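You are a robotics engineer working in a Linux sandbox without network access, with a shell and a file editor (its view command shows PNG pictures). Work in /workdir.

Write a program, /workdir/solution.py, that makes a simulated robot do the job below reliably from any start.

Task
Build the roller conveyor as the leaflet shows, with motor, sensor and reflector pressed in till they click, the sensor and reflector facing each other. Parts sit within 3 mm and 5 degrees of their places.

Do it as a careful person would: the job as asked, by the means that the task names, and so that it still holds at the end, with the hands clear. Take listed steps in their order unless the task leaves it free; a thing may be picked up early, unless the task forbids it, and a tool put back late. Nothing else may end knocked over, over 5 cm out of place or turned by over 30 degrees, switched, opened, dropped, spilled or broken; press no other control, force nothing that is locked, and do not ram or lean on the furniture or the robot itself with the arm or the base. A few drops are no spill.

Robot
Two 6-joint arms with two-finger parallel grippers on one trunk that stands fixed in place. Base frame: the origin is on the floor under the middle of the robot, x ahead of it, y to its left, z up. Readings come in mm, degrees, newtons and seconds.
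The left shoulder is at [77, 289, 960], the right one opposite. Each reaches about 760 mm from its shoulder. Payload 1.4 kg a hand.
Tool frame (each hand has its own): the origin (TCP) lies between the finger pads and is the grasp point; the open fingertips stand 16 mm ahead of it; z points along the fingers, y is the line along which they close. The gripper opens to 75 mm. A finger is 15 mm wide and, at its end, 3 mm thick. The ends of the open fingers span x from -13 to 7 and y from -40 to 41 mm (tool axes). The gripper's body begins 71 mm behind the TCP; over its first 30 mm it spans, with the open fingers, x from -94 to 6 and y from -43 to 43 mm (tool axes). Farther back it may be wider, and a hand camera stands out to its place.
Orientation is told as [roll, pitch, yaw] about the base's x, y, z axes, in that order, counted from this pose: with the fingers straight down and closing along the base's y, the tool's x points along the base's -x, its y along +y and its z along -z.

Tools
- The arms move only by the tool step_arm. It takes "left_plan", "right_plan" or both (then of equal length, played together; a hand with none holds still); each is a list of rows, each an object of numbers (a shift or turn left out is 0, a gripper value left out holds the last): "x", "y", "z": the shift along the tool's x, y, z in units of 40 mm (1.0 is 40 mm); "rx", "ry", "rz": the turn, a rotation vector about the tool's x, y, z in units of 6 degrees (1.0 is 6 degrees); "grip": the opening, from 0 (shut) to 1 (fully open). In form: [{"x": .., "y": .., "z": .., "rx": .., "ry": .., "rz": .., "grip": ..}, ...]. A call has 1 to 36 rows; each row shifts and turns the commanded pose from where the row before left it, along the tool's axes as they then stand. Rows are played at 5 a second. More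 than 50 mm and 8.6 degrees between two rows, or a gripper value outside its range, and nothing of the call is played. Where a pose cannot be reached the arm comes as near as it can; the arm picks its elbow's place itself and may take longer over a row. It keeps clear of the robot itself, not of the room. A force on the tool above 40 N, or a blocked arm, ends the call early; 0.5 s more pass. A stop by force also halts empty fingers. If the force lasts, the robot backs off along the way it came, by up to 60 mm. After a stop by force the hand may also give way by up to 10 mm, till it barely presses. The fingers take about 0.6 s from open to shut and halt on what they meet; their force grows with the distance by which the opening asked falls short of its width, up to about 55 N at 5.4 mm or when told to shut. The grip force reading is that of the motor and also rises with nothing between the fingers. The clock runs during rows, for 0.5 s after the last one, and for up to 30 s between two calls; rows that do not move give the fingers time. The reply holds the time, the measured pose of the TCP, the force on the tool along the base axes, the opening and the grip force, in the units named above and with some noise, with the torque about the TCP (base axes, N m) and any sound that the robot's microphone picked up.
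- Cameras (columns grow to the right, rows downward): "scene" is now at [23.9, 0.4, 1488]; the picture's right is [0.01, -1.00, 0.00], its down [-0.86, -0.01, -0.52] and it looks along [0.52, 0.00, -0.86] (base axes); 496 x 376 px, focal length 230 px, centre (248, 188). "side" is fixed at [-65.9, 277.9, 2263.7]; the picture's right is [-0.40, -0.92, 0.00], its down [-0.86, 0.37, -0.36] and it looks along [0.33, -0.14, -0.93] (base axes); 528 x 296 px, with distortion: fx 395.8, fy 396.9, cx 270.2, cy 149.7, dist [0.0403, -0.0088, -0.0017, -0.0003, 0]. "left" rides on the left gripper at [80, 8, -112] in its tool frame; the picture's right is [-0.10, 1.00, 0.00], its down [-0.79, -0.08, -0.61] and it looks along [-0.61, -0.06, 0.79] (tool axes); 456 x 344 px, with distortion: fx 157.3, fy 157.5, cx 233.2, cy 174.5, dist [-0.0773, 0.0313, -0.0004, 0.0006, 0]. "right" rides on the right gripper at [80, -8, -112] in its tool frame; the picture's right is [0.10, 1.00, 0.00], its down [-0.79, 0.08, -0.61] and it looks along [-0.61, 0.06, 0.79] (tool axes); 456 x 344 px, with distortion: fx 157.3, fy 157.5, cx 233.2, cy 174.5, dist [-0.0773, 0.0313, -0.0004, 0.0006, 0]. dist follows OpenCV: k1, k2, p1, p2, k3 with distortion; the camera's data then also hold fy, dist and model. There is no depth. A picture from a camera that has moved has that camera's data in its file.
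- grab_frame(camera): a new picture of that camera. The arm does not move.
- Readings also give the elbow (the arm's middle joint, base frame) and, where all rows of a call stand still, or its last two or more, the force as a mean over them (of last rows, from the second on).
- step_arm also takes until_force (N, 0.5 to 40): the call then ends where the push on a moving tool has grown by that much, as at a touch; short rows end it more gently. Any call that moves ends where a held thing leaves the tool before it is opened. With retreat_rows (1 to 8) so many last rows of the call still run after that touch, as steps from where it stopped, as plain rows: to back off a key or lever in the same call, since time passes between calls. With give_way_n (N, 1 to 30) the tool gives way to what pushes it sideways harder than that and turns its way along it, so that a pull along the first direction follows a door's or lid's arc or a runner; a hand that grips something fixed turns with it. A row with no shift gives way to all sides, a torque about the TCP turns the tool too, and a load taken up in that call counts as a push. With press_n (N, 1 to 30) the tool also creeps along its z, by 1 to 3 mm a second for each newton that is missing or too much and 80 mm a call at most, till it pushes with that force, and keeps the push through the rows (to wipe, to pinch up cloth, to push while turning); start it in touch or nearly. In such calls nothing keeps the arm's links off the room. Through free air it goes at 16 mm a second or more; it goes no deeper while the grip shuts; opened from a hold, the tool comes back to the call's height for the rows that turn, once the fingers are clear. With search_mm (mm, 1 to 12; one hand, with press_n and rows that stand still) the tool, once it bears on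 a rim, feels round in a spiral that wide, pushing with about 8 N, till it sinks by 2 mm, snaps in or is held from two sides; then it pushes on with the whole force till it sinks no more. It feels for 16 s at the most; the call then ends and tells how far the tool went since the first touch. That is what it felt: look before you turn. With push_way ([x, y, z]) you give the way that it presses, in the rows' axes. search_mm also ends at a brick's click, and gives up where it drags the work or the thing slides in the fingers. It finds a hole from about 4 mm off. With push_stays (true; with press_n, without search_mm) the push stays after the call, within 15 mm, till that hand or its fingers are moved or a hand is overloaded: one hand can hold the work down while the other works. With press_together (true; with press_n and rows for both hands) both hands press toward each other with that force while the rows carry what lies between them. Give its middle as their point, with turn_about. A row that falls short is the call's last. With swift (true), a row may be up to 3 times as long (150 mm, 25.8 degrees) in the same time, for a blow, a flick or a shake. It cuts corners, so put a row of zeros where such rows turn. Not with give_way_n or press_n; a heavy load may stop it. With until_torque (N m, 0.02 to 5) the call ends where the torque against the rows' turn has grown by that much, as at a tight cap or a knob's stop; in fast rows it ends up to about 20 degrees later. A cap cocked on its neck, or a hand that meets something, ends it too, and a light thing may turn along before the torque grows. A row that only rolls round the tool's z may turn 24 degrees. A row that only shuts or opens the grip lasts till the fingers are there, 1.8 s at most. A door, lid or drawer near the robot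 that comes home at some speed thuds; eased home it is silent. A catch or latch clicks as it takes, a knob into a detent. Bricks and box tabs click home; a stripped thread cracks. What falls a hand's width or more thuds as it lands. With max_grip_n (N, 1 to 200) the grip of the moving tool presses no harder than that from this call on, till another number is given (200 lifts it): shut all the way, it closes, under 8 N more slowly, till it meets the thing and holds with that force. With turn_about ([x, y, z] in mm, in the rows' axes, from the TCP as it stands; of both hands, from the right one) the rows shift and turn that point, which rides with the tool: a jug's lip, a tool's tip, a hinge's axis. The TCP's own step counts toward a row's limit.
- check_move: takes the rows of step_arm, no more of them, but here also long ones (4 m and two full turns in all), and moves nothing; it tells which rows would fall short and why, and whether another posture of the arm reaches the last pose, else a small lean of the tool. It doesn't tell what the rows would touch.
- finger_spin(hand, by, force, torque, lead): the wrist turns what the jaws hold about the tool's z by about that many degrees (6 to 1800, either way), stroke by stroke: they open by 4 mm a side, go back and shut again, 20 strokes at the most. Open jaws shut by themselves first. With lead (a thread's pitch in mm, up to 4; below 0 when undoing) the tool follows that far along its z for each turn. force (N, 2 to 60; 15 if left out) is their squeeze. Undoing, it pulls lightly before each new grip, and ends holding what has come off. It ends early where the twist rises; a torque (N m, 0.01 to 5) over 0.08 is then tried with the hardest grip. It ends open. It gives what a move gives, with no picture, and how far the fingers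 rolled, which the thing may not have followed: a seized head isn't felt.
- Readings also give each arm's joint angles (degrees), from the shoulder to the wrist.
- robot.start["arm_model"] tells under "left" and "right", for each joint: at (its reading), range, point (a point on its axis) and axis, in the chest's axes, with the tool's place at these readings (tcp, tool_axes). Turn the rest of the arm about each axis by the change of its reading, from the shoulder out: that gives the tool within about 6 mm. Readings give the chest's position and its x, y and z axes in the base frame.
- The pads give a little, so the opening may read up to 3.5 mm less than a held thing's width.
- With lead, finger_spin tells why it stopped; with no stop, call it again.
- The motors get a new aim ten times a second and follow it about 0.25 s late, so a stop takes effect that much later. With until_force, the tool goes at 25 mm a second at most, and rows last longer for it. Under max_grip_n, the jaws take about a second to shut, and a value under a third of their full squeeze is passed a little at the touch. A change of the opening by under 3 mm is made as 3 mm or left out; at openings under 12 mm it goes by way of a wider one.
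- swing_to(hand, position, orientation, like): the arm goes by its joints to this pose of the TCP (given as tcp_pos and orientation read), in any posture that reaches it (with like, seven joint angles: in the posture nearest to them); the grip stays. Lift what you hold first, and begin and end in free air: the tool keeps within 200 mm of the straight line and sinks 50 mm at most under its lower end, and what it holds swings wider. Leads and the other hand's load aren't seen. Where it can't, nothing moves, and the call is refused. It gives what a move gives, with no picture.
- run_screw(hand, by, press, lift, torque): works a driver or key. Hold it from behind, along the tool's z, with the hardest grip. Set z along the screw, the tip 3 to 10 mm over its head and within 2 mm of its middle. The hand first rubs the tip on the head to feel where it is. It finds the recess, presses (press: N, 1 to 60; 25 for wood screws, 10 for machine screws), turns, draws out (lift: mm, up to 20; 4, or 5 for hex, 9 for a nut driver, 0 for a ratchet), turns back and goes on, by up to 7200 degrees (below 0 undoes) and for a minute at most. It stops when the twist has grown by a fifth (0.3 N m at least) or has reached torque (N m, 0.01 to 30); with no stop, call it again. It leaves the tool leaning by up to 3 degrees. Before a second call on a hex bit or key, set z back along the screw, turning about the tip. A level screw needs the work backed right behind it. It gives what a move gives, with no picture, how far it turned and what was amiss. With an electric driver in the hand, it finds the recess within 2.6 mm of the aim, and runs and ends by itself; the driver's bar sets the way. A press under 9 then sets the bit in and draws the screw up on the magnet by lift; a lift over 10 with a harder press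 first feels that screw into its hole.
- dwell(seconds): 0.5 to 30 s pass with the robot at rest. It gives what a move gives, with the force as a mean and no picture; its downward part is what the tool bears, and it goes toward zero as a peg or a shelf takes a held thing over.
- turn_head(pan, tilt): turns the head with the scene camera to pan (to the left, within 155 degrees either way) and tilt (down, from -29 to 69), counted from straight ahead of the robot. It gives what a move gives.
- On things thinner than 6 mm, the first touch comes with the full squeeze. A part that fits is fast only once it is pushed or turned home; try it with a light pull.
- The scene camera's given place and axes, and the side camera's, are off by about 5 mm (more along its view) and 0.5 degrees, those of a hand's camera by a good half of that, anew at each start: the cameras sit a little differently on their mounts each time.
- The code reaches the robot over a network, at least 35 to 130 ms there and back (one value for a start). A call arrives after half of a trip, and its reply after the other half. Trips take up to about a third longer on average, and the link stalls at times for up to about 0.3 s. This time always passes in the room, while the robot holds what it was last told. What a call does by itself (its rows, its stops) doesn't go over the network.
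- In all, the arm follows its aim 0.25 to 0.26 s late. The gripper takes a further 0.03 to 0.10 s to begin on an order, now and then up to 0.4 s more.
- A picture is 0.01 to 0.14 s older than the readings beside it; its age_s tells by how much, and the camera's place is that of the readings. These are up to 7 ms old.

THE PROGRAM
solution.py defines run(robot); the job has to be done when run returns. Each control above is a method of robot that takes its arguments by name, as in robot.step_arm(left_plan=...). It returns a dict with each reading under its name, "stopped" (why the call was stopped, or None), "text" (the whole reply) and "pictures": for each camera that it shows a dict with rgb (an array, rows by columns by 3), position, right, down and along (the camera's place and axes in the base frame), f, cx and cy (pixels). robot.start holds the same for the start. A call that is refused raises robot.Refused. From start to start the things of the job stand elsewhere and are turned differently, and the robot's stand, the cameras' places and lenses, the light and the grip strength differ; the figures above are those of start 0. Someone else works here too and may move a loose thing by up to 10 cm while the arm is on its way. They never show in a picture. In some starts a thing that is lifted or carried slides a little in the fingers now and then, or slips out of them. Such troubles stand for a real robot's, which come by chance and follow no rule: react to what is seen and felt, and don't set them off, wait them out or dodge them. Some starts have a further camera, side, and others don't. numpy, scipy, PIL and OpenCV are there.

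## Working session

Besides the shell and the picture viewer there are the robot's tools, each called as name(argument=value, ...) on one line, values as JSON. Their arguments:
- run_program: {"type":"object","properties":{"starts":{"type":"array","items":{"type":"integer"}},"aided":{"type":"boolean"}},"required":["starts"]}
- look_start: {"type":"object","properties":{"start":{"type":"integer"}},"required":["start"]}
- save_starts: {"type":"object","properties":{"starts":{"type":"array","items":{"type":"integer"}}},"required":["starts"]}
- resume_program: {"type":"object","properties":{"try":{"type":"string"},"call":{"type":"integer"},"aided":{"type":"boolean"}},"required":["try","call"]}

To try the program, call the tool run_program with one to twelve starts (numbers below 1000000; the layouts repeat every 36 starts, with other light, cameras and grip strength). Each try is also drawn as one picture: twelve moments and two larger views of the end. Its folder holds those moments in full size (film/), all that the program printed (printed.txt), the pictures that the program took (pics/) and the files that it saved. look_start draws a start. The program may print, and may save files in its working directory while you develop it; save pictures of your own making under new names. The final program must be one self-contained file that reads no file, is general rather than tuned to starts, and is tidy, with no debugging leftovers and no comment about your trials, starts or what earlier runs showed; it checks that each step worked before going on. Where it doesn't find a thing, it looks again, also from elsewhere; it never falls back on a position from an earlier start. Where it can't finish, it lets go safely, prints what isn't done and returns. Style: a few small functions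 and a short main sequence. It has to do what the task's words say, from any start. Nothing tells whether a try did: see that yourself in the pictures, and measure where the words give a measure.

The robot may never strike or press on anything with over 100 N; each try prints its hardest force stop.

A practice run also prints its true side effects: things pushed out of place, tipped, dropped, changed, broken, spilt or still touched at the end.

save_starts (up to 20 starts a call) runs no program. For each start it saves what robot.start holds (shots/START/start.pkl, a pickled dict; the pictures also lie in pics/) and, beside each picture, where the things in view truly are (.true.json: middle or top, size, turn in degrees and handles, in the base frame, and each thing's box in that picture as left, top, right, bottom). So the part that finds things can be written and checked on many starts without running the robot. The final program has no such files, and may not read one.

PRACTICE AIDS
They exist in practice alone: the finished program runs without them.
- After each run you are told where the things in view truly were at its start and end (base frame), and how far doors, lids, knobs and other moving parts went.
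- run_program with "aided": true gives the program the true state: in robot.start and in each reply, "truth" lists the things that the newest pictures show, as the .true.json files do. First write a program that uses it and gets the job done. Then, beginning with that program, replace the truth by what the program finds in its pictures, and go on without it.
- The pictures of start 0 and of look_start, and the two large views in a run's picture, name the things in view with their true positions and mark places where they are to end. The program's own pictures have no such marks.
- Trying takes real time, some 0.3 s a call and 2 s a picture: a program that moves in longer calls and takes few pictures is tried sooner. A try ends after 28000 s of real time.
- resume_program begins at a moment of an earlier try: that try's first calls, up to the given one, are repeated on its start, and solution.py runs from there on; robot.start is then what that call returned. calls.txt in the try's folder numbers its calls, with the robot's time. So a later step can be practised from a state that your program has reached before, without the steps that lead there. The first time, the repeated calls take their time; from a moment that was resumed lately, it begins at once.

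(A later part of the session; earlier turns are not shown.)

```bash
cd /workdir/src; cat p4_plan.py p5_vision.py
```

```text
# ---------------------------------------------------------------- where a hand can go

FINGER = [(14.5, -7, 3), (8, -12, 4.3), (0, -16, 5.7), (-11, -24, 7.7), (-23, -35, 12.5), (-36, -49, 18), (-48, -72, 23)]
SWEPT = 6.0                                      # room, in mm, that the bulky parts of an arm keep


def finger_balls(opening):
    """Balls [x, y, z, radius] that fill the fingers; FINGER holds their z, back edge and thickness."""
    balls = np.array([(x, side, z, thick / 2) for z, back, thick in FINGER for side in (-1, 1)
                      for x in np.linspace(back + thick / 2, 5.5 - thick / 2, int((5 - back) / max(thick, 7)) + 2)])
    balls = np.tile(balls, np.shape(opening) + (1, 1))
    balls[..., 1] *= np.expand_dims(opening, -1) / 2 + balls[..., 3]
    return balls


BODY_BALLS = np.array([(x, y, z, 13) for x in range(-84, 0, 20) for y in (-32, -11, 11, 32) for z in (-68, -92)]
                      + [(80, 0, -112, 20), (55, 0, -120, 14), (30, 0, -120, 14), (-44, 0, -130, 45)], float)
BULKY = 7 + len(BODY_BALLS)                      # so many of an arm's balls are not its fingers'


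def moved(T, balls):
    centres = apply(T, balls[..., :3])
    return np.concatenate([centres, np.broadcast_to(balls[..., 3:], centres.shape[:-1] + (1,))], -1)


def arm_balls(chain, q, opening):
    """Balls that fill the arm from the elbow to the fingertips."""
    F = chain.frames(q)
    links = [moved(F[..., 2, :, :], np.array([(x, 0, 60.0, 45) for x in range(60, 250, 45)])),
             moved(F[..., 4, :, :], np.array([(0, 0, 0.0, 42), (45, 0, 0, 38)])), moved(F[..., 6, :, :], BODY_BALLS)]
    links = np.concatenate(links, -2) + [0, 0, 0, SWEPT]
    return np.concatenate([links, moved(F[..., 6, :, :], finger_balls(opening))], -2)


def clearance(balls, things, floor=TABLE):
    """The least gap from each set of balls to the table and these things, if it is under 60 mm."""
    P, r = balls[..., :3].reshape(-1, 3), balls[..., 3].ravel()
    gaps = np.minimum(P[:, 2] - floor - r, 60)
    for thing in things:
        local, bulk = apply(inv(thing.pose), P), thing.kind.bulk
        reach = (np.abs(bulk[:, :3]) + bulk[:, 3:6] + bulk[:, 6:]).max(0)
        near = np.flatnonzero((np.abs(local) - reach).max(1) - r < gaps)
        for box in bulk:
            d = np.abs(local[near] - box[:3]) - box[3:6]
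            gaps[near] = np.minimum(gaps[near], norm(np.maximum(d, 0), axis=1) + np.minimum(d.max(1), 0) - box[6] - r[near])
    return gaps.reshape(balls.shape[:-1]).min(-1)


def screened(eyes, points, things):
    """The share of these points that the things' bulk hides from each eye."""
    hidden = np.zeros((len(eyes), len(points)), bool)
    for thing in things:
        a, b = apply(inv(thing.pose), eyes)[:, None], apply(inv(thing.pose), points)
        for box in thing.kind.bulk:
            t = np.array([(box[:3] + side * (box[3:6] + 0.8 * box[6]) - a) / (b - a + 1e-9) for side in (-1, 1)])
            hidden |= np.maximum(t.min(0).max(-1), 0) < np.minimum(t.max(0).min(-1), 0.98)
    return hidden.mean(1)


def strain(chain, q):
    """Grows as joints come near their limits or the arm gets straight; infinite beyond."""
    low = np.maximum(chain.low + 5, [-100, -35, -66, -180, -70, -180])
    room = np.minimum(q - low, np.minimum(chain.high - 5, [100, 100, 80, 0, 70, 180]) - q)
    cost = (np.maximum(1 - room / 18, 0) ** 2).sum(-1) * 4 + (q[..., 5] / 120) ** 2 / 2
    return np.where((room > 0).all(-1), cost, np.inf)


def effort(chain, poses, openings, things, safety=0.8):
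    """The cost of having the tool at these poses: strain, and nearness to things."""
    q = chain.solve(poses).reshape(-1, 6)
    openings = np.broadcast_to(openings, poses.shape[:-2]).ravel()
    cost = strain(chain, q)
    reached = np.flatnonzero(np.isfinite(cost))
    shaky = [t for t in things if t.kind in (FRAME, STOP, SENSOR, REFLECTOR) and not t.fitted]
    for some in np.split(reached, range(500, len(reached), 500)):
        balls = arm_balls(chain, q[some], openings[some])
        gaps = clearance(balls, things)
        cost[some] += np.where(gaps > safety, 3 * np.maximum(1 - (gaps - safety) / 4.2, 0) ** 2, np.inf)
        rising = np.concatenate([balls[gaps > safety, :BULKY] + [0, 0, rise, 0] for rise in (0, 25)], 1)
        cost[some[gaps > safety]] += 12 * np.maximum(1 - clearance(rising, shaky, 0) / 22, 0) ** 2
    return cost.reshape(poses.shape[:-2])


# ---------------------------------------------------------------- which grasp takes a part to its place

REGRASP = 6.0                                    # the cost of setting a part down again

Take = namedtuple('Take', 'cost arm grasp tool opening')


def opened(width, margin):
    return np.minimum(width + 2 * margin, 75)


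def best_take(chains, part, after, things):
    """The cheapest way to grasp the part, given what each arm and grasp will cost afterwards."""
    kind, best = part.kind, Take(np.inf, 0, 0, None, None)
    exact = part.pose @ kind.grips
    pads = exact @ shift(z=PAD)
    about = flat(*pads[:, :3, 3].T, np.degrees(np.arctan2(pads[:, 0, 1], -pads[:, 1, 1])))
    drawbacks = kind.costs + 8 * screened((exact @ shift(80, 0, -112))[:, :3, 3], part.spots(), things)
    np.add.at(drawbacks, part.failed, 3)
    for lean, skew, extra in kind.slack:
        tools = about @ turn('z', skew) @ turn('x', lean) @ inv(about) @ exact
        for (arm, chain), (margin, penalty) in itertools.product(enumerate(chains), ((10, 0), (5, 1))):
            cost = after[arm] + drawbacks + extra + penalty
            worth = np.flatnonzero(cost < best.cost)
            wide = opened(kind.widths[worth], margin + abs(skew) / 3 + abs(lean) / 5)
            cost = cost[worth] + effort(chain, tools[worth], wide, things + [part])
            if (cost < best.cost).any():
                i = cost.argmin()
                best = Take(cost[i], arm, worth[i], tools[worth[i]], wide[i])
    return best


def put_costs(chains, kind, places, things):
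    """The cost of letting go at each of these poses of the part, by place, arm and grasp."""
    return np.stack([effort(chain, places[:, None] @ kind.grips, opened(kind.widths, 4), things) for chain in chains], 1)


def free_places(part, things, rim):
    """Poses in which the part could be set down: in each strip of the table, where there is most room."""
    spots = np.moveaxis(np.mgrid[250:521:15, -450:450:15], 0, -1).reshape(-1, 6, 10, 2).swapaxes(0, 1).reshape(6, -1, 2)
    inside = np.apply_along_axis(lambda spot: cv2.pointPolygonTest(np.float32(rim[:, :2]), spot.tolist(), True), -1, spots)
    room = clearance(np.dstack([spots, 0 * inside + TABLE + 10, 0 * inside + 30])[:, :, None], things, 0)
    worth = np.where(inside > 35 + part.kind.shape.radius * 0.7, room + np.minimum(inside, 100) / 5, -np.inf)
    spots = [strip[i] for strip, i, top in zip(spots, (worth - norm(spots - (360, 0), axis=2) / 10).argmax(1), worth.max(1)) if top > 0]
    rests = [r for r in part.kind.rests if r[2, 2] > 0.9 or r[2, 2] > part.pose[2, 2] - 0.5 and norm(r[2, :3] - part.pose[2, :3]) < 1.7]
    places = np.reshape([flat(*spot, TABLE, yaw) @ rest for spot in spots for rest in rests for yaw in range(0, 360, 30)], (-1, 4, 4))
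    return places[clearance(moved(places, part.kind.balls), things, 0) > 12]


class Plan:
    """What it costs to bring a part to one of its seats, from each way of holding it."""

    def __init__(self, cell, part, seats, entry):
        self.chains, self.things, self.rim = cell.chains, cell.besides(part), cell.rim
        self.part, self.seats, self.entry = part, seats, entry
        grips, openings = part.kind.grips, opened(part.kind.widths, 4)
        self.seated = np.array([self.seating(chain, grips, openings).min(0) for chain in self.chains])

    def seating(self, chain, tools, openings, safety=0.8):
        """The cost of putting the part in, by seat and grasp."""
        poses = self.seats[:, None] @ tools
        return effort(chain, poses, openings, self.things, safety) + strain(chain, chain.solve(shift(z=self.entry) @ poses)) / 2

    def detours(self):
        """Poses for letting go over the table, the cost of going on from each, and the cost of that way by grasp."""
        kind, spots = self.part.kind, free_places(self.part, self.things, self.rim)
        again = put_costs(self.chains, kind, spots, self.things) + kind.costs + REGRASP
        places = np.concatenate([spots @ tip for tip, _ in kind.tips])
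        extra = np.repeat([cost for _, cost in kind.tips], len(spots))
        puts, held = put_costs(self.chains, kind, places, self.things), np.inf
        for _ in range(3):
            onward = np.tile((again + np.minimum(held, self.seated)).min((1, 2)), len(kind.tips)) + extra
            held = (puts + onward[:, None, None]).min(0, initial=np.inf)
        return places, onward, held

    def take(self):
        """The grasp to begin with: one that also suits a seat, or else one that leads there by way of the table."""
        take = best_take(self.chains, self.part, self.seated, self.things)
        if take.cost > REGRASP + 3:
            take = best_take(self.chains, self.part, np.minimum(self.seated, self.detours()[2]), self.things)
        return take
# ---------------------------------------------------------------- fitting shapes to the edges in pictures

def camera_pose(picture):
    u, _, v = np.linalg.svd(np.array([picture[k] for k in ('right', 'down', 'along')]).T)
    T = shift(*picture['position'])
    T[:3, :3] = u @ v
    return T


class View:
    """A picture with its camera, and a mask of the pixels that show the room."""

    def __init__(self, picture):
        self.rgb, self.pose = picture['rgb'], camera_pose(picture)
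        self.f = np.array([picture['f'], picture.get('fy', picture['f'])])
        self.centre = np.array([picture['cx'], picture['cy']]) - 0.5
        self.dist = np.array(picture.get('dist', np.zeros(5)), float)
        self.light = cv2.GaussianBlur(255 * (self.rgb.astype(np.float32) / 255) ** 2, (0, 0), 0.6)
        rows, columns = np.indices(self.rgb.shape[:2])
        self.mask = np.uint8(norm((np.dstack([columns, rows]) - self.centre) / self.f, axis=2) < 1.25)
        self.mask[:3] = self.mask[-3:] = self.mask[:, :3] = self.mask[:, -3:] = 0

    def pixels(self, points, pose=None):
        x, y, z = np.moveaxis(apply(inv(self.pose if pose is None else pose), points), -1, 0)
        x, y = np.clip(np.array([x, y]) / np.maximum(z, 1e-3), -9, 9)
        r = np.minimum(x * x + y * y, 4)
        k1, k2, p1, p2, k3 = self.dist
        g = 1 + r * (k1 + r * (k2 + r * k3))
        return np.stack([x * g + 2 * p1 * x * y + p2 * (r + 2 * x * x),
                         y * g + p1 * (r + 2 * y * y) + 2 * p2 * x * y], -1) * self.f + self.centre

    def outline(self, points, mask, value=0, grow=2):
        """Paint the outline of a convex body into a mask."""
        hull = cv2.convexHull(self.pixels(points).round().astype(np.int32))
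        cv2.fillConvexPoly(mask, hull, value)
        cv2.polylines(mask, [hull], True, value, 2 * grow + 1)

    def cover(self, balls):
        """Mask out what lies behind these balls."""
        star = np.array(list(itertools.product((-1, 0, 1), repeat=3)))
        star = star / np.maximum(norm(star, axis=1), 1)[:, None]
        for ball in balls[apply(inv(self.pose), balls[:, :3])[:, 2] > balls[:, 3] + 10]:
            self.outline(ball[:3] + (ball[3] + 2) * star, self.mask, grow=1)


def sample(image, pixels, how=cv2.INTER_LINEAR):
    grid = np.atleast_3d(pixels.T).T if pixels.ndim == 2 else pixels
    values = cv2.remap(image, np.ascontiguousarray(grid, np.float32), None, how) if pixels.size else image[:1, :0]
    return values[0] if pixels.ndim == 2 else values


def unhidden(view, points, things):
    """Which of these points the camera can see past the hand and the things."""
    seen = sample(view.mask, view.pixels(points), cv2.INTER_NEAREST) > 0
    for thing in things:
        shape, back = thing.kind.shape, inv(thing.pose)
        eye, local = (back @ view.pose)[:3, 3], apply(back, points)
        rays = (local - eye) / norm(local - eye, axis=1)[:, None]
        near = np.flatnonzero(seen & (norm(np.cross(rays, shape.middle - eye), axis=1) < shape.radius))
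        if len(near):
            seen[near] = ~shape.hides(eye, local[near])
    return seen


Edges = namedtuple('Edges', 'points tangents lengths sizes')


def visible_edges(view, group, others=()):
    """The edge points of a group of things that show in a view. Creases count less than outlines."""
    rows = []
    for thing in group:
        shape = thing.kind.shape
        a, b = (((inv(thing.pose) @ view.pose)[:3, 3] - shape.points) * shape.normals).sum(-1)
        shown = np.where(shape.smooth, a * b < 0, (a > 0) | (b > 0))
        rows.append(np.c_[apply(thing.pose, shape.points), shape.tangents @ thing.pose[:3, :3].T, shape.lengths,
                          np.where((a * b < 0) | shape.drawn, 1, 0.3)][shown])
    rows = np.concatenate(rows)
    rows = rows[unhidden(view, rows[:, :3], [*group, *others])]
    return Edges(rows[:, :3], rows[:, 3:6], rows[:, 6], rows[:, 7])


def nearest_edge(view, pixels, normals, blur):
    """How far along each normal the likeliest edge lies, and how far to trust it."""
    steps = np.arange(-int(2.5 * blur + 2), int(2.5 * blur + 2) + 0.1, 0.5)
    lines, aside = pixels[:, None] + steps[:, None] * normals[:, None], normals[:, None, ::-1] * [-1.2, 1.2]
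    light = sum(sample(view.light, lines + k * aside) for k in (-1, 0, 1)) / 3
    slope = norm(light[:, 2:] - light[:, :-2], axis=2) / 1.73
    a, b, c = slope[:, :-2], slope[:, 1:-1], slope[:, 2:]
    peak = (b > a) & (b >= c)
    offsets = steps[2:-2] + 0.25 * peak * (c - a) / np.maximum(2 * b - a - c, 1e-6)
    contrast = b / (2 * light[:, 2:-2].mean(2) + 12.5)
    trust = peak * contrast ** 2 / (contrast ** 2 + 0.035 ** 2) * np.exp(-0.5 * (offsets / blur) ** 2)
    rank = trust * np.sqrt(contrast)
    best = np.arange(len(rank)), rank.argmax(1)
    return offsets[best], trust[best] * rank[best] / (rank.sum(1) + 1e-9)


Match = namedtuple('Match', 'slopes offsets weights size')


def match(view, edges, motion, frame, blur):
    """Compare edge points, moved by a motion, with the picture. Slopes are pixels per twist of the moved frame."""
    if not len(edges.points):
        return Match(np.zeros((0, 6)), np.zeros(0), np.zeros(0), 0.0)
    local, frame = apply(inv(frame), edges.points), motion @ frame
    pixels = view.pixels(apply(frame, local + 0.1 * np.eye(4)[:, None, 1:]))
    pixels, slopes = pixels[0], np.moveaxis(pixels[1:] - pixels[0], 0, -1) * 10
    along = (slopes @ (edges.tangents @ (inv(motion) @ frame)[:3, :3])[..., None])[..., 0]
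    scale = norm(along, axis=1) + 1e-9
    normals = along[:, ::-1] * [1, -1] / scale[:, None]
    offsets, trust = nearest_edge(view, pixels, normals, blur)
    across, sizes = (normals[:, None] @ slopes)[:, 0], edges.sizes * np.minimum(scale * edges.lengths / 3, 1.5)
    return Match(np.c_[across, np.cross(local, across)], offsets, trust * sizes, sizes.sum())


Fit = namedtuple('Fit', 'motion quality size information')
COARSE, FINE = (5, 5, 3.5, 3.5, 2.5, 2, 1.4, 1, 1), (2, 1.4, 1.4, 1, 1, 1)


def doubt(view, frame):
    """The covariance that remains however many edges one view matches: mostly of the distance."""
    sight = np.r_[(inv(frame) @ view.pose)[:3, 3], 0, 0, 0]
    return np.diag(np.repeat([0.3, 0.017], 3) ** 2) + np.outer(sight, sight) * 0.02 ** 2


def fit(views, group, frame, leeway, blurs=FINE, others=(), edges=None, wary=False):
    """The motion that lays a group of things onto their edges in the views.

    The leeway tells how far, in mm and degrees along the axes of the frame, the group is likely to be off."""
    prior, state = np.diag(1 / (np.array(leeway) * np.repeat([1, np.pi / 180], 3)) ** 2), np.eye(4)
    edges = edges or [visible_edges(view, group, others) for view in views]
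    for blur in blurs:
        matches = [match(view, e, frame @ state @ inv(frame), frame, blur) for view, e in zip(views, edges)]
        information, pull = np.zeros((6, 6)), -prior @ untwist(state)
        for view, m in zip(views, matches):
            weighted = m.slopes.T * m.weights / blur ** 2
            weighted = np.linalg.solve(np.eye(6) + wary * weighted @ m.slopes @ doubt(view, frame), weighted)
            information, pull = information + weighted @ m.slopes, pull + weighted @ m.offsets
        state = state @ twist(np.linalg.solve(information + prior, pull))
    size = sum(m.size for m in matches)
    return Fit(frame @ state @ inv(frame), sum(m.weights.sum() for m in matches) / (size + 1e-9), size, information)
```

```bash
cd /workdir/src; cat p6_hand.py p7_find.py
```

```text
# ---------------------------------------------------------------- an arm with its camera

def finger_edges(opening):
    """Points on the fingers' outlines, in the tool's frame."""
    rows = []
    for a, b, count in (((4.9, 2.9, 16), (5.3, 7.7, -11.3), 6), ((5.3, 7.7, -11.3), (5.4, 22.9, -48), 10),
                        ((-12.2, -0.14, 8.8), (-49, 1.9, -32), 12)):
        for side in (1, -1):
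            ends = (np.array([a, b]) + [0, opening / 2, 0]) * [1, side, 1]
            step = (ends[1] - ends[0]) / count
            rows += [np.r_[ends[0] + (k + 0.5) * step, step / norm(step), norm(step), 1] for k in range(count)]
    rows = np.array(rows)
    return Edges(rows[:, :3], rows[:, 3:6], rows[:, 6], rows[:, 7])


Bulk = namedtuple('Bulk', 'bulk')
SHOULDER, WRIST = np.eye(6)[[1, 5]]
SCATTER = np.array([0.08, 0.15, 0.18, 0.14, 0.08, 0.08])     # degrees by which a joint misses a small move


class Arm(Drive):
    """An arm whose readings are corrected by what its camera has seen. Poses and joints here are the true ones."""

    def __init__(self, robot, side):
        super().__init__(robot, side)
        self.chain = Chain(robot.start, side)
        self.mount = inv(self.model.pose(self.reading)) @ camera_pose(robot.start['pictures'][side])
        self.errors = np.zeros(24)    # joint offsets, their sag under the arm's weight, camera's and base's misplacement
        self.table = None            # the table's colour to this camera
        self.load = None             # the thing in the hand
        self.hold = None             # its pose in the tool's frame
        self.partner = None          # the other arm

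    def true_joints(self, q, errors=None):
        errors = self.errors if errors is None else errors
        weight = self.model.levers(q, (self.model.pose(q) @ shift(-40, 0, -90))[..., :3, 3])[..., 2]
        return q + errors[:6] + errors[6:12] * weight / 400

    def camera(self, q, errors=None):
        errors = self.errors if errors is None else errors
        base = self.model.place @ twist(errors[18:]) @ inv(self.model.place)
        return base @ self.model.pose(self.true_joints(q, errors)) @ twist(errors[12:18]) @ self.mount

    def as_read(self, joints):
        q = joints - self.errors[:6]
        return q + joints - self.true_joints(q)

    @property
    def joints(self):
        return self.true_joints(self.q)

    @property
    def pose(self):
        return self.chain.pose(self.joints)

    @property
    def held(self):
        return self.pose @ self.hold

    def balls(self, postures):
        return arm_balls(self.chain, np.array(postures), np.full(len(postures), self.width + 2))

    def body(self, postures, margin=0):
        """The room that this arm takes up in some postures, as a thing for the other arm to keep clear of."""
        upper = moved(self.chain.frames(postures[0])[1], np.array([(0, 0, z, 55.0) for z in (90, 180, 264)]))
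        balls = np.r_[upper, self.balls(postures)[:, np.r_[:BULKY, BULKY:115:4]].reshape(-1, 4)]
        return Thing(Bulk(np.c_[balls[:, :3], 0 * balls[:, :3], balls[:, 3] + margin]), np.eye(4))

    def look(self):
        """A view from the hand's camera, with both hands masked out."""
        view = View(self.robot.grab_frame(camera=self.side)['pictures'][self.side])
        q = self.model.solve(view.pose @ inv(self.mount))
        self.accept(q if np.abs(q - self.reading).max() < 3 else self.reading)
        view.q, view.opening, view.pose = self.q, self.width, self.camera(self.q)
        for side in (1, -1):
            finger = [(x, side * (self.width / 2 + y), z) for z, back, thick in [(16, -6, 3)] + FINGER[3:] + [(-58, -94, 26)]
                      for x in (back, 5.5) for y in (0, thick)]
            view.outline(apply(self.pose, np.array(finger)), view.mask, grow=1)
        view.outline(apply(self.pose, box('black', (-94, 8), 46, (-101, -55)).corners), view.mask)
        view.cover(self.partner.balls([self.partner.joints])[0])
        return view

    def joints_for(self, poses):
        joints = self.chain.solve(np.array(poses))
        if np.isnan(joints).any():
            raise Trouble(f'the {self.side} arm does not reach')
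        return joints

    def glide(self, poses, bend=None):
        """Move the tool through these poses."""
        self.follow(self.as_read(np.array(paced([self.joints, *self.joints_for(poses)], 3))), bend=bend)

    def pressing(self, force):
        """The bend of the joints that makes the held part push with this force."""
        return self.bend(np.array(force, float), self.hold[:3, 3])

    def miss(self, goal, point):
        """The twist, about a point, that is still wanting to a pose."""
        return untwist(shift(*-point) @ goal @ inv(self.pose) @ shift(*point))

    def nudge(self, goal, point, within, arms, way=(0, 0, 1)):
        """Move the tool towards a pose, as judged at a point, with those joints that are worth their scatter.

        Turns count with the arms as levers; a miss along the way on which the tool will come down counts little.
        Return False if it is near enough already."""
        scale = np.diag([1, 1, 0.5 if way[2] == 1 else 0.2, *arms])
        scale[:2, 2] = -np.divide(way[:2], way[2])
        levers, miss = scale @ self.chain.levers(self.joints, point).T * np.pi / 180, scale @ self.miss(goal, point)
        if norm(miss) < within:
            return False
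        options = []
        for used in np.array(list(itertools.product((0, 1), repeat=6))[1:]):
            step = np.linalg.lstsq(levers * used, miss, rcond=None)[0]
            options.append((norm(levers @ step - miss) ** 2 + norm(levers * used * SCATTER) ** 2, step))
        self.follow(paced([self.q, self.q + min(options, key=lambda option: option[0])[1]], 3))
        note('nudge', miss[:3], miss[3:], list(min(options, key=lambda option: option[0])[1]))  #dbg
        return True

    def settle(self, goal, within, arms=(20, 20, 20)):
        for _ in range(3):
            self.nudge(goal, goal[:3, 3], within, arms)

    def rub(self, force):
        """Press the held part down while a growing sideways force circles round, so that it finds its way in."""
        angles, sizes = np.arange(30) * 0.63, np.r_[np.linspace(1, 2.6, 27), 1.5, 0.5, 0]
        self.push(*[self.pressing((size * np.cos(a), size * np.sin(a), -force)) + WRIST * size * np.sin(1.5 * a) / 3
                    for a, size in zip(angles, sizes)])

    def dip(self, depth, point):
        """Lower a point on the tool by the shoulder alone. The other joints stay stuck, so the way is exact."""
        angle = np.degrees(-depth / self.chain.levers(self.joints, point)[1, 2])
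        self.follow(np.linspace(self.q, self.q + SHOULDER * angle, 5)[1:], bend=0)

    def over(self, tool, height):
        """The pose at a height over a tool pose, drawn in if need be."""
        return self.chain.pose(self.raised(self.joints_for(tool), tool[2, 3] + height)[-1]) if height > 0 else shift(z=height) @ tool

    def rise(self, height, opening=None):
        path = self.raised(self.joints, self.pose[2, 3] + height)
        self.follow(self.as_read(np.array(paced(path, 3))), opening)

    def raised(self, joints, height):
        """Postures that lift the tool straight up to a height, drawn in as far as the arm's length asks."""
        T, path = self.chain.pose(joints), [joints]
        inward = self.chain.base[:2] - T[:2, 3]
        pulls = np.outer(np.arange(0, 200, 3), inward / norm(inward)).T
        for rise in np.linspace(0, height - T[2, 3], max(0, int(np.ceil((height - T[2, 3]) / 35))) + 1)[1:]:
            options = self.chain.solve(shift(*pulls, rise) @ T)
            path += list(np.clip(options[options[:, 2] > min(joints[2], -60)][:1], self.chain.low + 4, self.chain.high - 4))
        return path

    def tucked(self, joints):
        T = shift(*self.chain.base[:2], 0) @ turn('z', joints[0]) @ flat(340, 0, TABLE + 250, joints[5] * -1) @ DOWN
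        return self.chain.solve(T)

    def route(self, goal, things):
        """The lowest way to these joints on which the arm and its load keep clear of all things."""
        options = [(height, ()) for height in (0, 90, 140, 190, 250)] + [(250, tucks) for tucks in ((0,), (1,), (0, 1))]
        best, partner = (-np.inf, None), self.partner.body([self.partner.joints])
        for height, tucks in options:
            up, down = self.raised(self.joints, TABLE + height), self.raised(goal, TABLE + height)[::-1]
            corners = [up[-1]] + [self.tucked((self.joints, goal)[i]) for i in tucks] + [down[0]]
            across = np.concatenate([np.linspace(a, b, int(np.abs(b - a).max() / 1.5) + 2)
                                     for a, b in zip(corners, corners[1:])])
            room = np.minimum(clearance(self.balls(across), things),
                              clearance(self.balls([*up, *across[::2], *down]), [partner], 0).min())
            if self.load:
                room = np.minimum(room, clearance(moved(self.chain.pose(across) @ self.hold, self.load.kind.balls), things))
            if room.min() > best[0]:
                best = room.min(), paced(up, 5) + paced(corners) + paced(down, 5)
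            if room.min() > 35:
                break
        if best[0] < 0:
            raise Trouble(f'no clear way for the {self.side} arm')
        return best[1]

    def travel(self, pose, things, opening=None):
        self.bias = self.bias * (0.2 if gap(self.pose, pose)[0] > 200 else 1)
        self.follow(self.as_read(np.array(self.route(self.joints_for(pose), things))), opening)

    def rest_pose(self):
        side = np.sign(self.chain.base[1])
        return flat(200, 560 * side, 980, 60 * side) @ DOWN


def viewpoint(arm, points, distance, things, screens, swivel=0, slant=20, safety=25, across=None):
    """A clear and easy tool pose from which the camera sees some points past the screens, and its cost.

    The view is to come from a side (swivel), or else to cross another line of sight."""
    target = points.mean(0)
    heading = np.degrees(np.arctan2(*(target - arm.chain.base)[1::-1]))
    yaw, pitch, aim, scale = (v.ravel() for v in np.meshgrid(range(-90, 91, 15), range(-56, 33, 8), (2, 12, 22), (1, 1.2, 1.5, 1.9)))
    eye = shift(*arm.mount[:3, 3]) @ turn('y', -aim) @ shift(z=distance * scale)
    poses = shift(*target) @ turn('z', heading + yaw) @ turn('y', pitch) @ DOWN @ shift(*-eye[:, :3, 3].T)
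    eyes = (poses @ arm.mount)[:, :3, 3]
    if across is None:
        cost = ((aim - pitch - slant) / 15) ** 2 + ((yaw - swivel) / 35) ** 2 + 10 * (scale - 1)
    else:
        cost = ((aim - pitch - slant) / 25) ** 2 + 12 * ((eyes - target) @ across / (distance * scale)) ** 2 + 5 * (scale - 1)
    cost += ((aim - 14) / 15) ** 2 + strain(arm.chain, arm.chain.solve(poses))
    best = np.inf, 0
    for some in np.split(np.argsort(cost), range(200, len(cost), 200)):
        if cost[some[0]] < best[0]:
            total = cost[some] + effort(arm.chain, poses[some], 75, things, safety) + 12 * screened(eyes[some], points, screens)
            best = min(best, (total.min(), some[total.argmin()]))
    return poses[best[1]], best[0]


# ---------------------------------------------------------------- calibration on the bed

ERROR_MEANS = np.r_[np.zeros(7), -0.25, -0.2, -0.6, -1.2, np.zeros(9), -3, 0, -0.014, 0]
ERROR_SPREADS = np.r_[1.5, 0.8, 0.8, 2.5, 2.5, 2.5, 0.01, 0.2, 0.25, 0.3, 0.8, 0.01,
                      3, 3, 3, 0.004, 0.004, 0.004, 11, 9, 3, 0.006, 0.006, 1e-4]

Sighting = namedtuple('Sighting', 'q relative root')     # joints as read, the bed from the camera, and its weight


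def root_of(information):
    return np.linalg.cholesky(information + 1e-9 * np.eye(6)).T


def sight_bed(view, bed, others):
    """Where the camera sees the bed, when the arm may still be some degrees off."""
    leeway, eye, fits = (15, 15, 15, 4, 4, 4), view.pose, []
    for a, b in sorted(itertools.product(range(-9, 10, 3), repeat=2), key=norm):
        view.pose = eye @ turn('x', a) @ turn('y', b)
        found = fit([view], [bed], bed.pose, leeway, COARSE, others)
        fits.append((found.quality * found.size, inv(found.motion) @ view.pose))
        if found.quality > 0.65 and found.size > 100:
            break
    view.pose = max(fits, key=lambda f: f[0])[1]
    found = fit([view], [bed], bed.pose, leeway, FINE, others)
    view.pose = inv(found.motion) @ view.pose
    return Sighting(view.q, inv(view.pose) @ bed.pose, root_of(found.information)) if found.quality > 0.55 else None


def sight_fingers(arm, views):
    """How the camera sits on the hand, from the fingers' outlines: a twist and its weight."""
    views = [copy.copy(view) for view in views]
    for view in views:
        view.pose = arm.mount
    found = fit(views, [], np.eye(4), (2, 2, 3, 0.25, 0.25, 0.25), COARSE[2:] + FINE[3:],
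                edges=[finger_edges(view.opening) for view in views])
    return untwist(inv(found.motion)), root_of(found.information) * np.sqrt(3 / len(views))


def calibrate(arm, sightings, fingers, bed):
    """Set the arm's errors so that it puts the bed where that is, from every viewpoint."""
    def misfit(errors):
        cameras = arm.camera(np.array([s.q for s in sightings]), errors)
        rows = [0.5 * s.root @ untwist(inv(camera @ s.relative) @ bed.pose) for s, camera in zip(sightings, cameras)]
        return np.concatenate(rows + [fingers[1] @ (errors[12:18] - fingers[0]), (errors - ERROR_MEANS) / ERROR_SPREADS])

    slopes = np.array([misfit(arm.errors + step) for step in np.diag(ERROR_SPREADS) / 100] - misfit(arm.errors)).T * 100
    for _ in range(8):
        rest = misfit(arm.errors)
        pull = slopes.T / np.sqrt(1 + (rest / 2) ** 2)
        arm.errors = arm.errors - ERROR_SPREADS * np.linalg.solve(pull @ slopes, pull @ rest)
    arm.chain.place = arm.model.place @ twist(arm.errors[18:])


BED_VIEWS = [(360, 0, 20), (300, 60, 40), (300, -60, 40), (270, 70, 0), (270, -70, 0), (250, 0, 45), (250, 0, -5),
             (230, 90, 22), (230, -90, 22)]      # distance, swivel and slant


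def learn_arm(arm, bed, things):
    """Look at the bed from all sides and calibrate the arm."""
    views, sightings = [], []
    for distance, swivel, slant in BED_VIEWS:
        pose, cost = viewpoint(arm, bed.middle[None], distance, things, [], swivel, slant, 20 if len(sightings) > 1 else 50)
        if np.isfinite(cost):
            arm.travel(pose, things)
            views.append(arm.look())
            sighting = sight_bed(views[-1], bed, [t for t in things if t is not bed])
            if sighting:
                sightings.append(sighting)
                calibrate(arm, sightings, sight_fingers(arm, views), bed)
    if len(sightings) < 4:
        raise Trouble(f'the {arm.side} camera does not find the bed')
    arm.table = table_colour(views)



# ---------------------------------------------------------------- finding things on the table

COLOURS = {      # lightness and its spread, redness and greenness (all as against the table's), and how telling it is
    'table': (0, 0.1, 0, 0, 0), 'paper': (0.05, 0.2, -0.05, -0.01, 1), 'steel': (-0.4, 0.4, -0.04, -0.008, 0.5),
    'slate': (-0.7, 0.2, -0.09, -0.02, 3), 'black': (-1.4, 0.4, -0.05, -0.015, 0.8), 'wood': (-0.45, 0.3, 0.11, -0.01, 1),
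    'yellow': (-0.35, 0.45, 0.28, 0.09, 1), 'red': (-0.9, 0.45, 0.35, -0.15, 1.5), 'orange': (-0.7, 0.45, 0.39, -0.07, 1.5),
    'green': (-0.7, 0.4, -0.14, 0.22, 3), 'blue': (-0.7, 0.45, -0.32, -0.09, 1.5)}
HOLDERS = CRADLE, STAND
WORK_AREA = np.array([(150, -620), (800, 680)])


def grid(area, step, z):
    x, y = np.meshgrid(*[np.arange(low, high, step) for low, high in area.T], indexing='ij')
    return np.dstack([x, y, 0 * x + z])


def table_colour(views):
    points = grid(WORK_AREA + [(80, 150), (-200, -150)], 20, TABLE).reshape(-1, 3)
    return np.median(np.concatenate([sample(v.rgb, v.pixels(points[unhidden(v, points, [])])) for v in views]), 0)


def likeness(rgb, colour):
    """How like a colour these pixels are, from 0 to 1; they are given in units of the table's colour."""
    light, spread, redness, greenness, _ = COLOURS[colour]
    r, g, b = np.moveaxis(rgb, -1, 0)
    total, hue = r + g + b + 0.15, complex(redness, greenness)
    off = ((r - b + 1j * (g - (r + b) / 2)) / total - hue) * np.exp(-1j * np.angle(hue))
    along, across = off.real / (0.014 + 0.3 * abs(hue)), off.imag / (0.012 + 0.07 * abs(hue))
    return np.exp(-0.5 * (((np.log(total / 3.15) - light) / spread) ** 2 + along ** 2 + across ** 2))


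def balance(view, table):
    """Give a view its colours in units of the table's, with broad light and shade evened out."""
    rgb = np.float32(view.rgb / table)
    grey = rgb.mean(2) + 1e-3
    bare = likeness(rgb / grey[..., None], 'table') * view.mask * np.minimum(grey, 1) ** 4
    shade = cv2.blur(bare * grey + 0.01, (41, 41)) / cv2.blur(bare + 0.01, (41, 41))
    view.tones = rgb / shade[..., None]


def evidence(view, pixels, feature):
    """For a colour: 1 where it shows, -1 on the bare table, else 0. For 'edge': the doubled direction of slopes."""
    if feature == 'edge':
        dx, dy = np.gradient(np.log(sample(view.light, pixels) @ np.ones(3, np.float32) + 12))
        return (dx + 1j * dy) ** 2 / (dx * dx + dy * dy + 0.01)
    rgb = sample(view.tones, pixels)
    return np.log((likeness(rgb, feature) + 0.05) / (likeness(rgb, 'table') + 0.05)) / 3


def table_rim(view):
    """Points all round the table's top."""
    points = grid(WORK_AREA + [(-50, -150), (250, 150)], 6, TABLE)
    bare = np.uint8(likeness(sample(view.tones, view.pixels(points)), 'table') > 0.03)
    _, labels, stats, _ = cv2.connectedComponentsWithStats(cv2.erode(bare, np.ones((3, 3))))
    hull = cv2.convexHull(np.float32(points[labels == 1 + stats[1:, 4].argmax(), :2]))[:, 0]
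    rim = np.linspace(hull, np.roll(hull, -1, 0), 20, axis=1).reshape(-1, 2)
    return np.c_[rim, np.full(len(rim), TABLE)]


def rivals(kind, things):
    """The things with which this kind cannot share a place: parts may lie on the wooden holders."""
    return [t for t in things if t.kind not in HOLDERS or kind in HOLDERS]


def unexplained(view, rim, things):
    """A mask of the pixels on the table that none of these things accounts for."""
    mask = cv2.fillPoly(0 * view.mask, [np.int32(view.pixels(rim))], 1) & view.mask
    for thing in things:
        for solid in thing.kind.shape.solids:
            corners = apply(thing.pose, solid.corners)
            if apply(inv(view.pose), corners)[:, 2].min() > 10:
                view.outline(corners, mask, grow=1)
    return mask


def probes(shape, rest):
    """Rows of a point, the feature to look for there, and its weight."""
    def some(rows, count):
        return rows[np.random.default_rng(0).permutation(len(rows))[:count]]

    rows, shares = [], {c: COLOURS[c][4] for c in shape.colours}
    for colour, share in shares.items():
        points = some(shape.patches[shape.colours == colour, :3], 48 // len(shares))
        rows += [(point, colour, share / sum(shares.values()) / len(points)) for point in apply(rest, points)]
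    edges = np.c_[apply(rest, shape.points), shape.tangents @ rest[:3, :3].T]
    edges = some(edges[np.abs(edges[:, 5]) < 0.1], 50)
    return rows + [(e[:3], 'edge', -complex(e[3], -e[4]) ** 2 * 1.2 / len(edges)) for e in edges]


def layer(views, masks, points, features):
    """Maps of the views' mean evidence for some features on a level grid of points."""
    maps, count = dict.fromkeys(features, 0), 1
    for view, mask in zip(views, masks):
        pixels = view.pixels(points)
        count += sample(view.mask, pixels, cv2.INTER_NEAREST)
        for feature in features:
            maps[feature] += sample(mask, pixels, cv2.INTER_NEAREST) * evidence(view, pixels, feature)
    return {f: np.complex64(m / count) for f, m in maps.items()}


def proposals(views, kind, area, rim, things, count):
    """Try a kind of thing in every resting pose within an area; return the likeliest distinct poses."""
    radius, span = kind.shape.radius, 40 if kind is LEAFLET else 90 if kind.half_turn else 180
    step = max(4, radius / 28)
    margin = int(1.5 * norm(kind.shape.corners[:, :2], axis=1).max() / step) + int(kind.shape.corners.max() / step)
    spots, wide = grid(area, step, TABLE), grid(area + np.array([[-margin], [margin + 1]]) * step, step, TABLE)
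    masks, found = [unexplained(view, rim, rivals(kind, things)) for view in views], []
    for rest in kind.rests:
        points, features, weights = (np.array(column) for column in zip(*probes(kind.shape, rest)))
        levels = np.round(points[:, 2] / (1.5 * step)) * 1.5 * step
        layers = {z: layer(views, masks, wide + [0, 0, z + 3], set(features[levels == z])) for z in set(levels)}
        for yaw in np.arange(-span, span, min(12, 80 * step / radius)):
            cells = np.round(apply(turn('z', yaw), points)[:, :2] / step).astype(int) + margin
            turned = np.complex64(weights * np.exp(-2j * np.radians(yaw) * (features == 'edge')))
            total = sum(layers[z][feature][i:i + spots.shape[0], j:j + spots.shape[1]] * weight
                        for (i, j), z, feature, weight in zip(cells, levels, features, turned)).real.copy()
            peaks = np.flatnonzero(total == cv2.dilate(total, np.ones((5, 5))))
            found += [(total.flat[i], flat(*spots.reshape(-1, 3)[i], yaw) @ rest)
                      for i in peaks[np.argsort(-total.flat[peaks])[:4]]]
    chosen = []
    for _, pose in sorted(found, key=lambda f: -f[0]):
        if len(chosen) < count and all(distance(kind, pose, other) > 3 * step + 0.15 * radius for other in chosen):
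            chosen.append(pose)
    return chosen


def distance(kind, A, B):
    """How far the corners of a thing move between two poses."""
    corners = kind.shape.corners
    return min(norm(apply(A @ turn('z', 180 * half), corners) - apply(B, corners), axis=1).max()
               for half in {0, kind.half_turn})


def rested(kind, pose, things):
    """The nearest pose in which a thing lies flat, on the table or on a wooden holder."""
    rest = min(kind.rests, key=lambda r: norm(r[2, :3] - pose[2, :3]))
    level = flat(0, 0, 0, yaw_of(pose @ inv(rest))) @ rest
    middle = apply(pose, kind.shape.middle[None])
    held = any(t.kind in HOLDERS and t.kind.shape.holds(apply(inv(t.pose), middle) * [1, 1, 0] + [0, 0, 1])[0]
               for t in things)
    return shift(*(middle - apply(level, kind.shape.middle[None]))[0, :2], TABLE + 8 * held) @ level


def shown_patches(view, thing, others):
    """The pixels of the patches on a thing's faces, and how large each one shows."""
    patches = thing.kind.shape.patches
    points, normals = apply(thing.pose, patches[:, :3]), patches[:, 3:6] @ thing.pose[:3, :3].T
    areas = np.maximum(((view.pose[:3, 3] - points) * normals).sum(1), 0) * patches[:, 6]
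    return view.pixels(points), areas * unhidden(view, points, [thing, *others]) + 1e-9


def colour_support(view, thing, others):
    """The mean evidence for a thing's colours where a view shows its faces."""
    (pixels, areas), colours = shown_patches(view, thing, others), thing.kind.shape.colours
    support = {c: evidence(view, pixels[colours == c], c) @ areas[colours == c] / (areas[colours == c].sum() + 1)
               for c in np.unique(colours)}
    return np.average([0.35, *support.values()], weights=[0.7] + [COLOURS[colour][4] for colour in support]) - 0.35


def marking_support(view, thing, others):
    """How the red light from a thing's faces correlates with its marking."""
    if not thing.kind.marking:
        return 0
    (pixels, areas), colours = shown_patches(view, thing, others), thing.kind.shape.colours
    spread = np.cov(colours == thing.kind.marking[0], np.log(sample(view.light, pixels)[:, 0] + 2),
                    aweights=areas * np.isin(colours, thing.kind.marking))
    return spread[0, 1] / np.sqrt((spread[0, 0] + 0.002) * (spread[1, 1] + 0.05))


def examine(view, kind, pose, others):
    """Fit a resting thing to a view from about this pose; return it with a score from about 0 to 2."""
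    thing = Thing(kind, rested(kind, pose, others))
    found = fit([view], [thing], shift(*thing.middle), (6, 6, 1.5, 0.5, 0.5, 500 / kind.shape.radius), COARSE[2:8], others)
    thing.pose = found.motion @ thing.pose
    crowded = clearance(moved(thing.pose, kind.balls), rivals(kind, others), 0) < -6
    edges = visible_edges(view, [thing], others)
    shown = np.sqrt(edges.lengths @ edges.sizes / (kind.shape.lengths @ np.where(kind.shape.smooth, 0.1, 0.45)))
    return thing, (found.quality + colour_support(view, thing, others)) * shown - crowded


def judge(views, kind, pose, others):
    """Examine a pose in the three views that show it best."""
    points = apply(pose, kind.shape.points[::8])
    worth = np.array([unhidden(v, points, others).mean() * v.f[0] / norm(v.pose[:3, 3] - pose[:3, 3]) for v in views]) ** 2
    best = np.argsort(-worth)[:3]
    things, scores = zip(*[examine(views[i], kind, pose, others) for i in best])
    return things[np.argmax(scores * worth[best] ** 0.2)], np.average(scores, weights=worth[best] + 1e-9)


def find(views, kind, area, rim, others, count=4):
    """The best match for a kind of thing within an area, and its score."""
    found = [judge(views, kind, pose, others) for pose in proposals(views, kind, area, rim, others, count)]
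    best = max(found, key=lambda f: f[1])
    return max([best] + [judge(views, kind, best[0].pose @ twin, others) for twin in kind.twins[1:]], key=lambda f: f[1])


def orient(view, part, others):
    """Tell which way round a part lies, by this view and the earlier ones. Return whether that has changed."""
    twins = [examine(view, part.kind, part.pose @ twin, others) for twin in part.kind.twins]
    votes = part.votes + np.array([score + marking_support(view, thing, others) for thing, score in twins])
    note('twins', [t[1] for t in twins], [marking_support(view, t[0], others) for t in twins], list(votes))  #dbg
    best = votes.argmax()
    part.pose, part.votes = twins[best][0].pose if best else part.pose, np.roll(votes, -best)
    return best > 0
```

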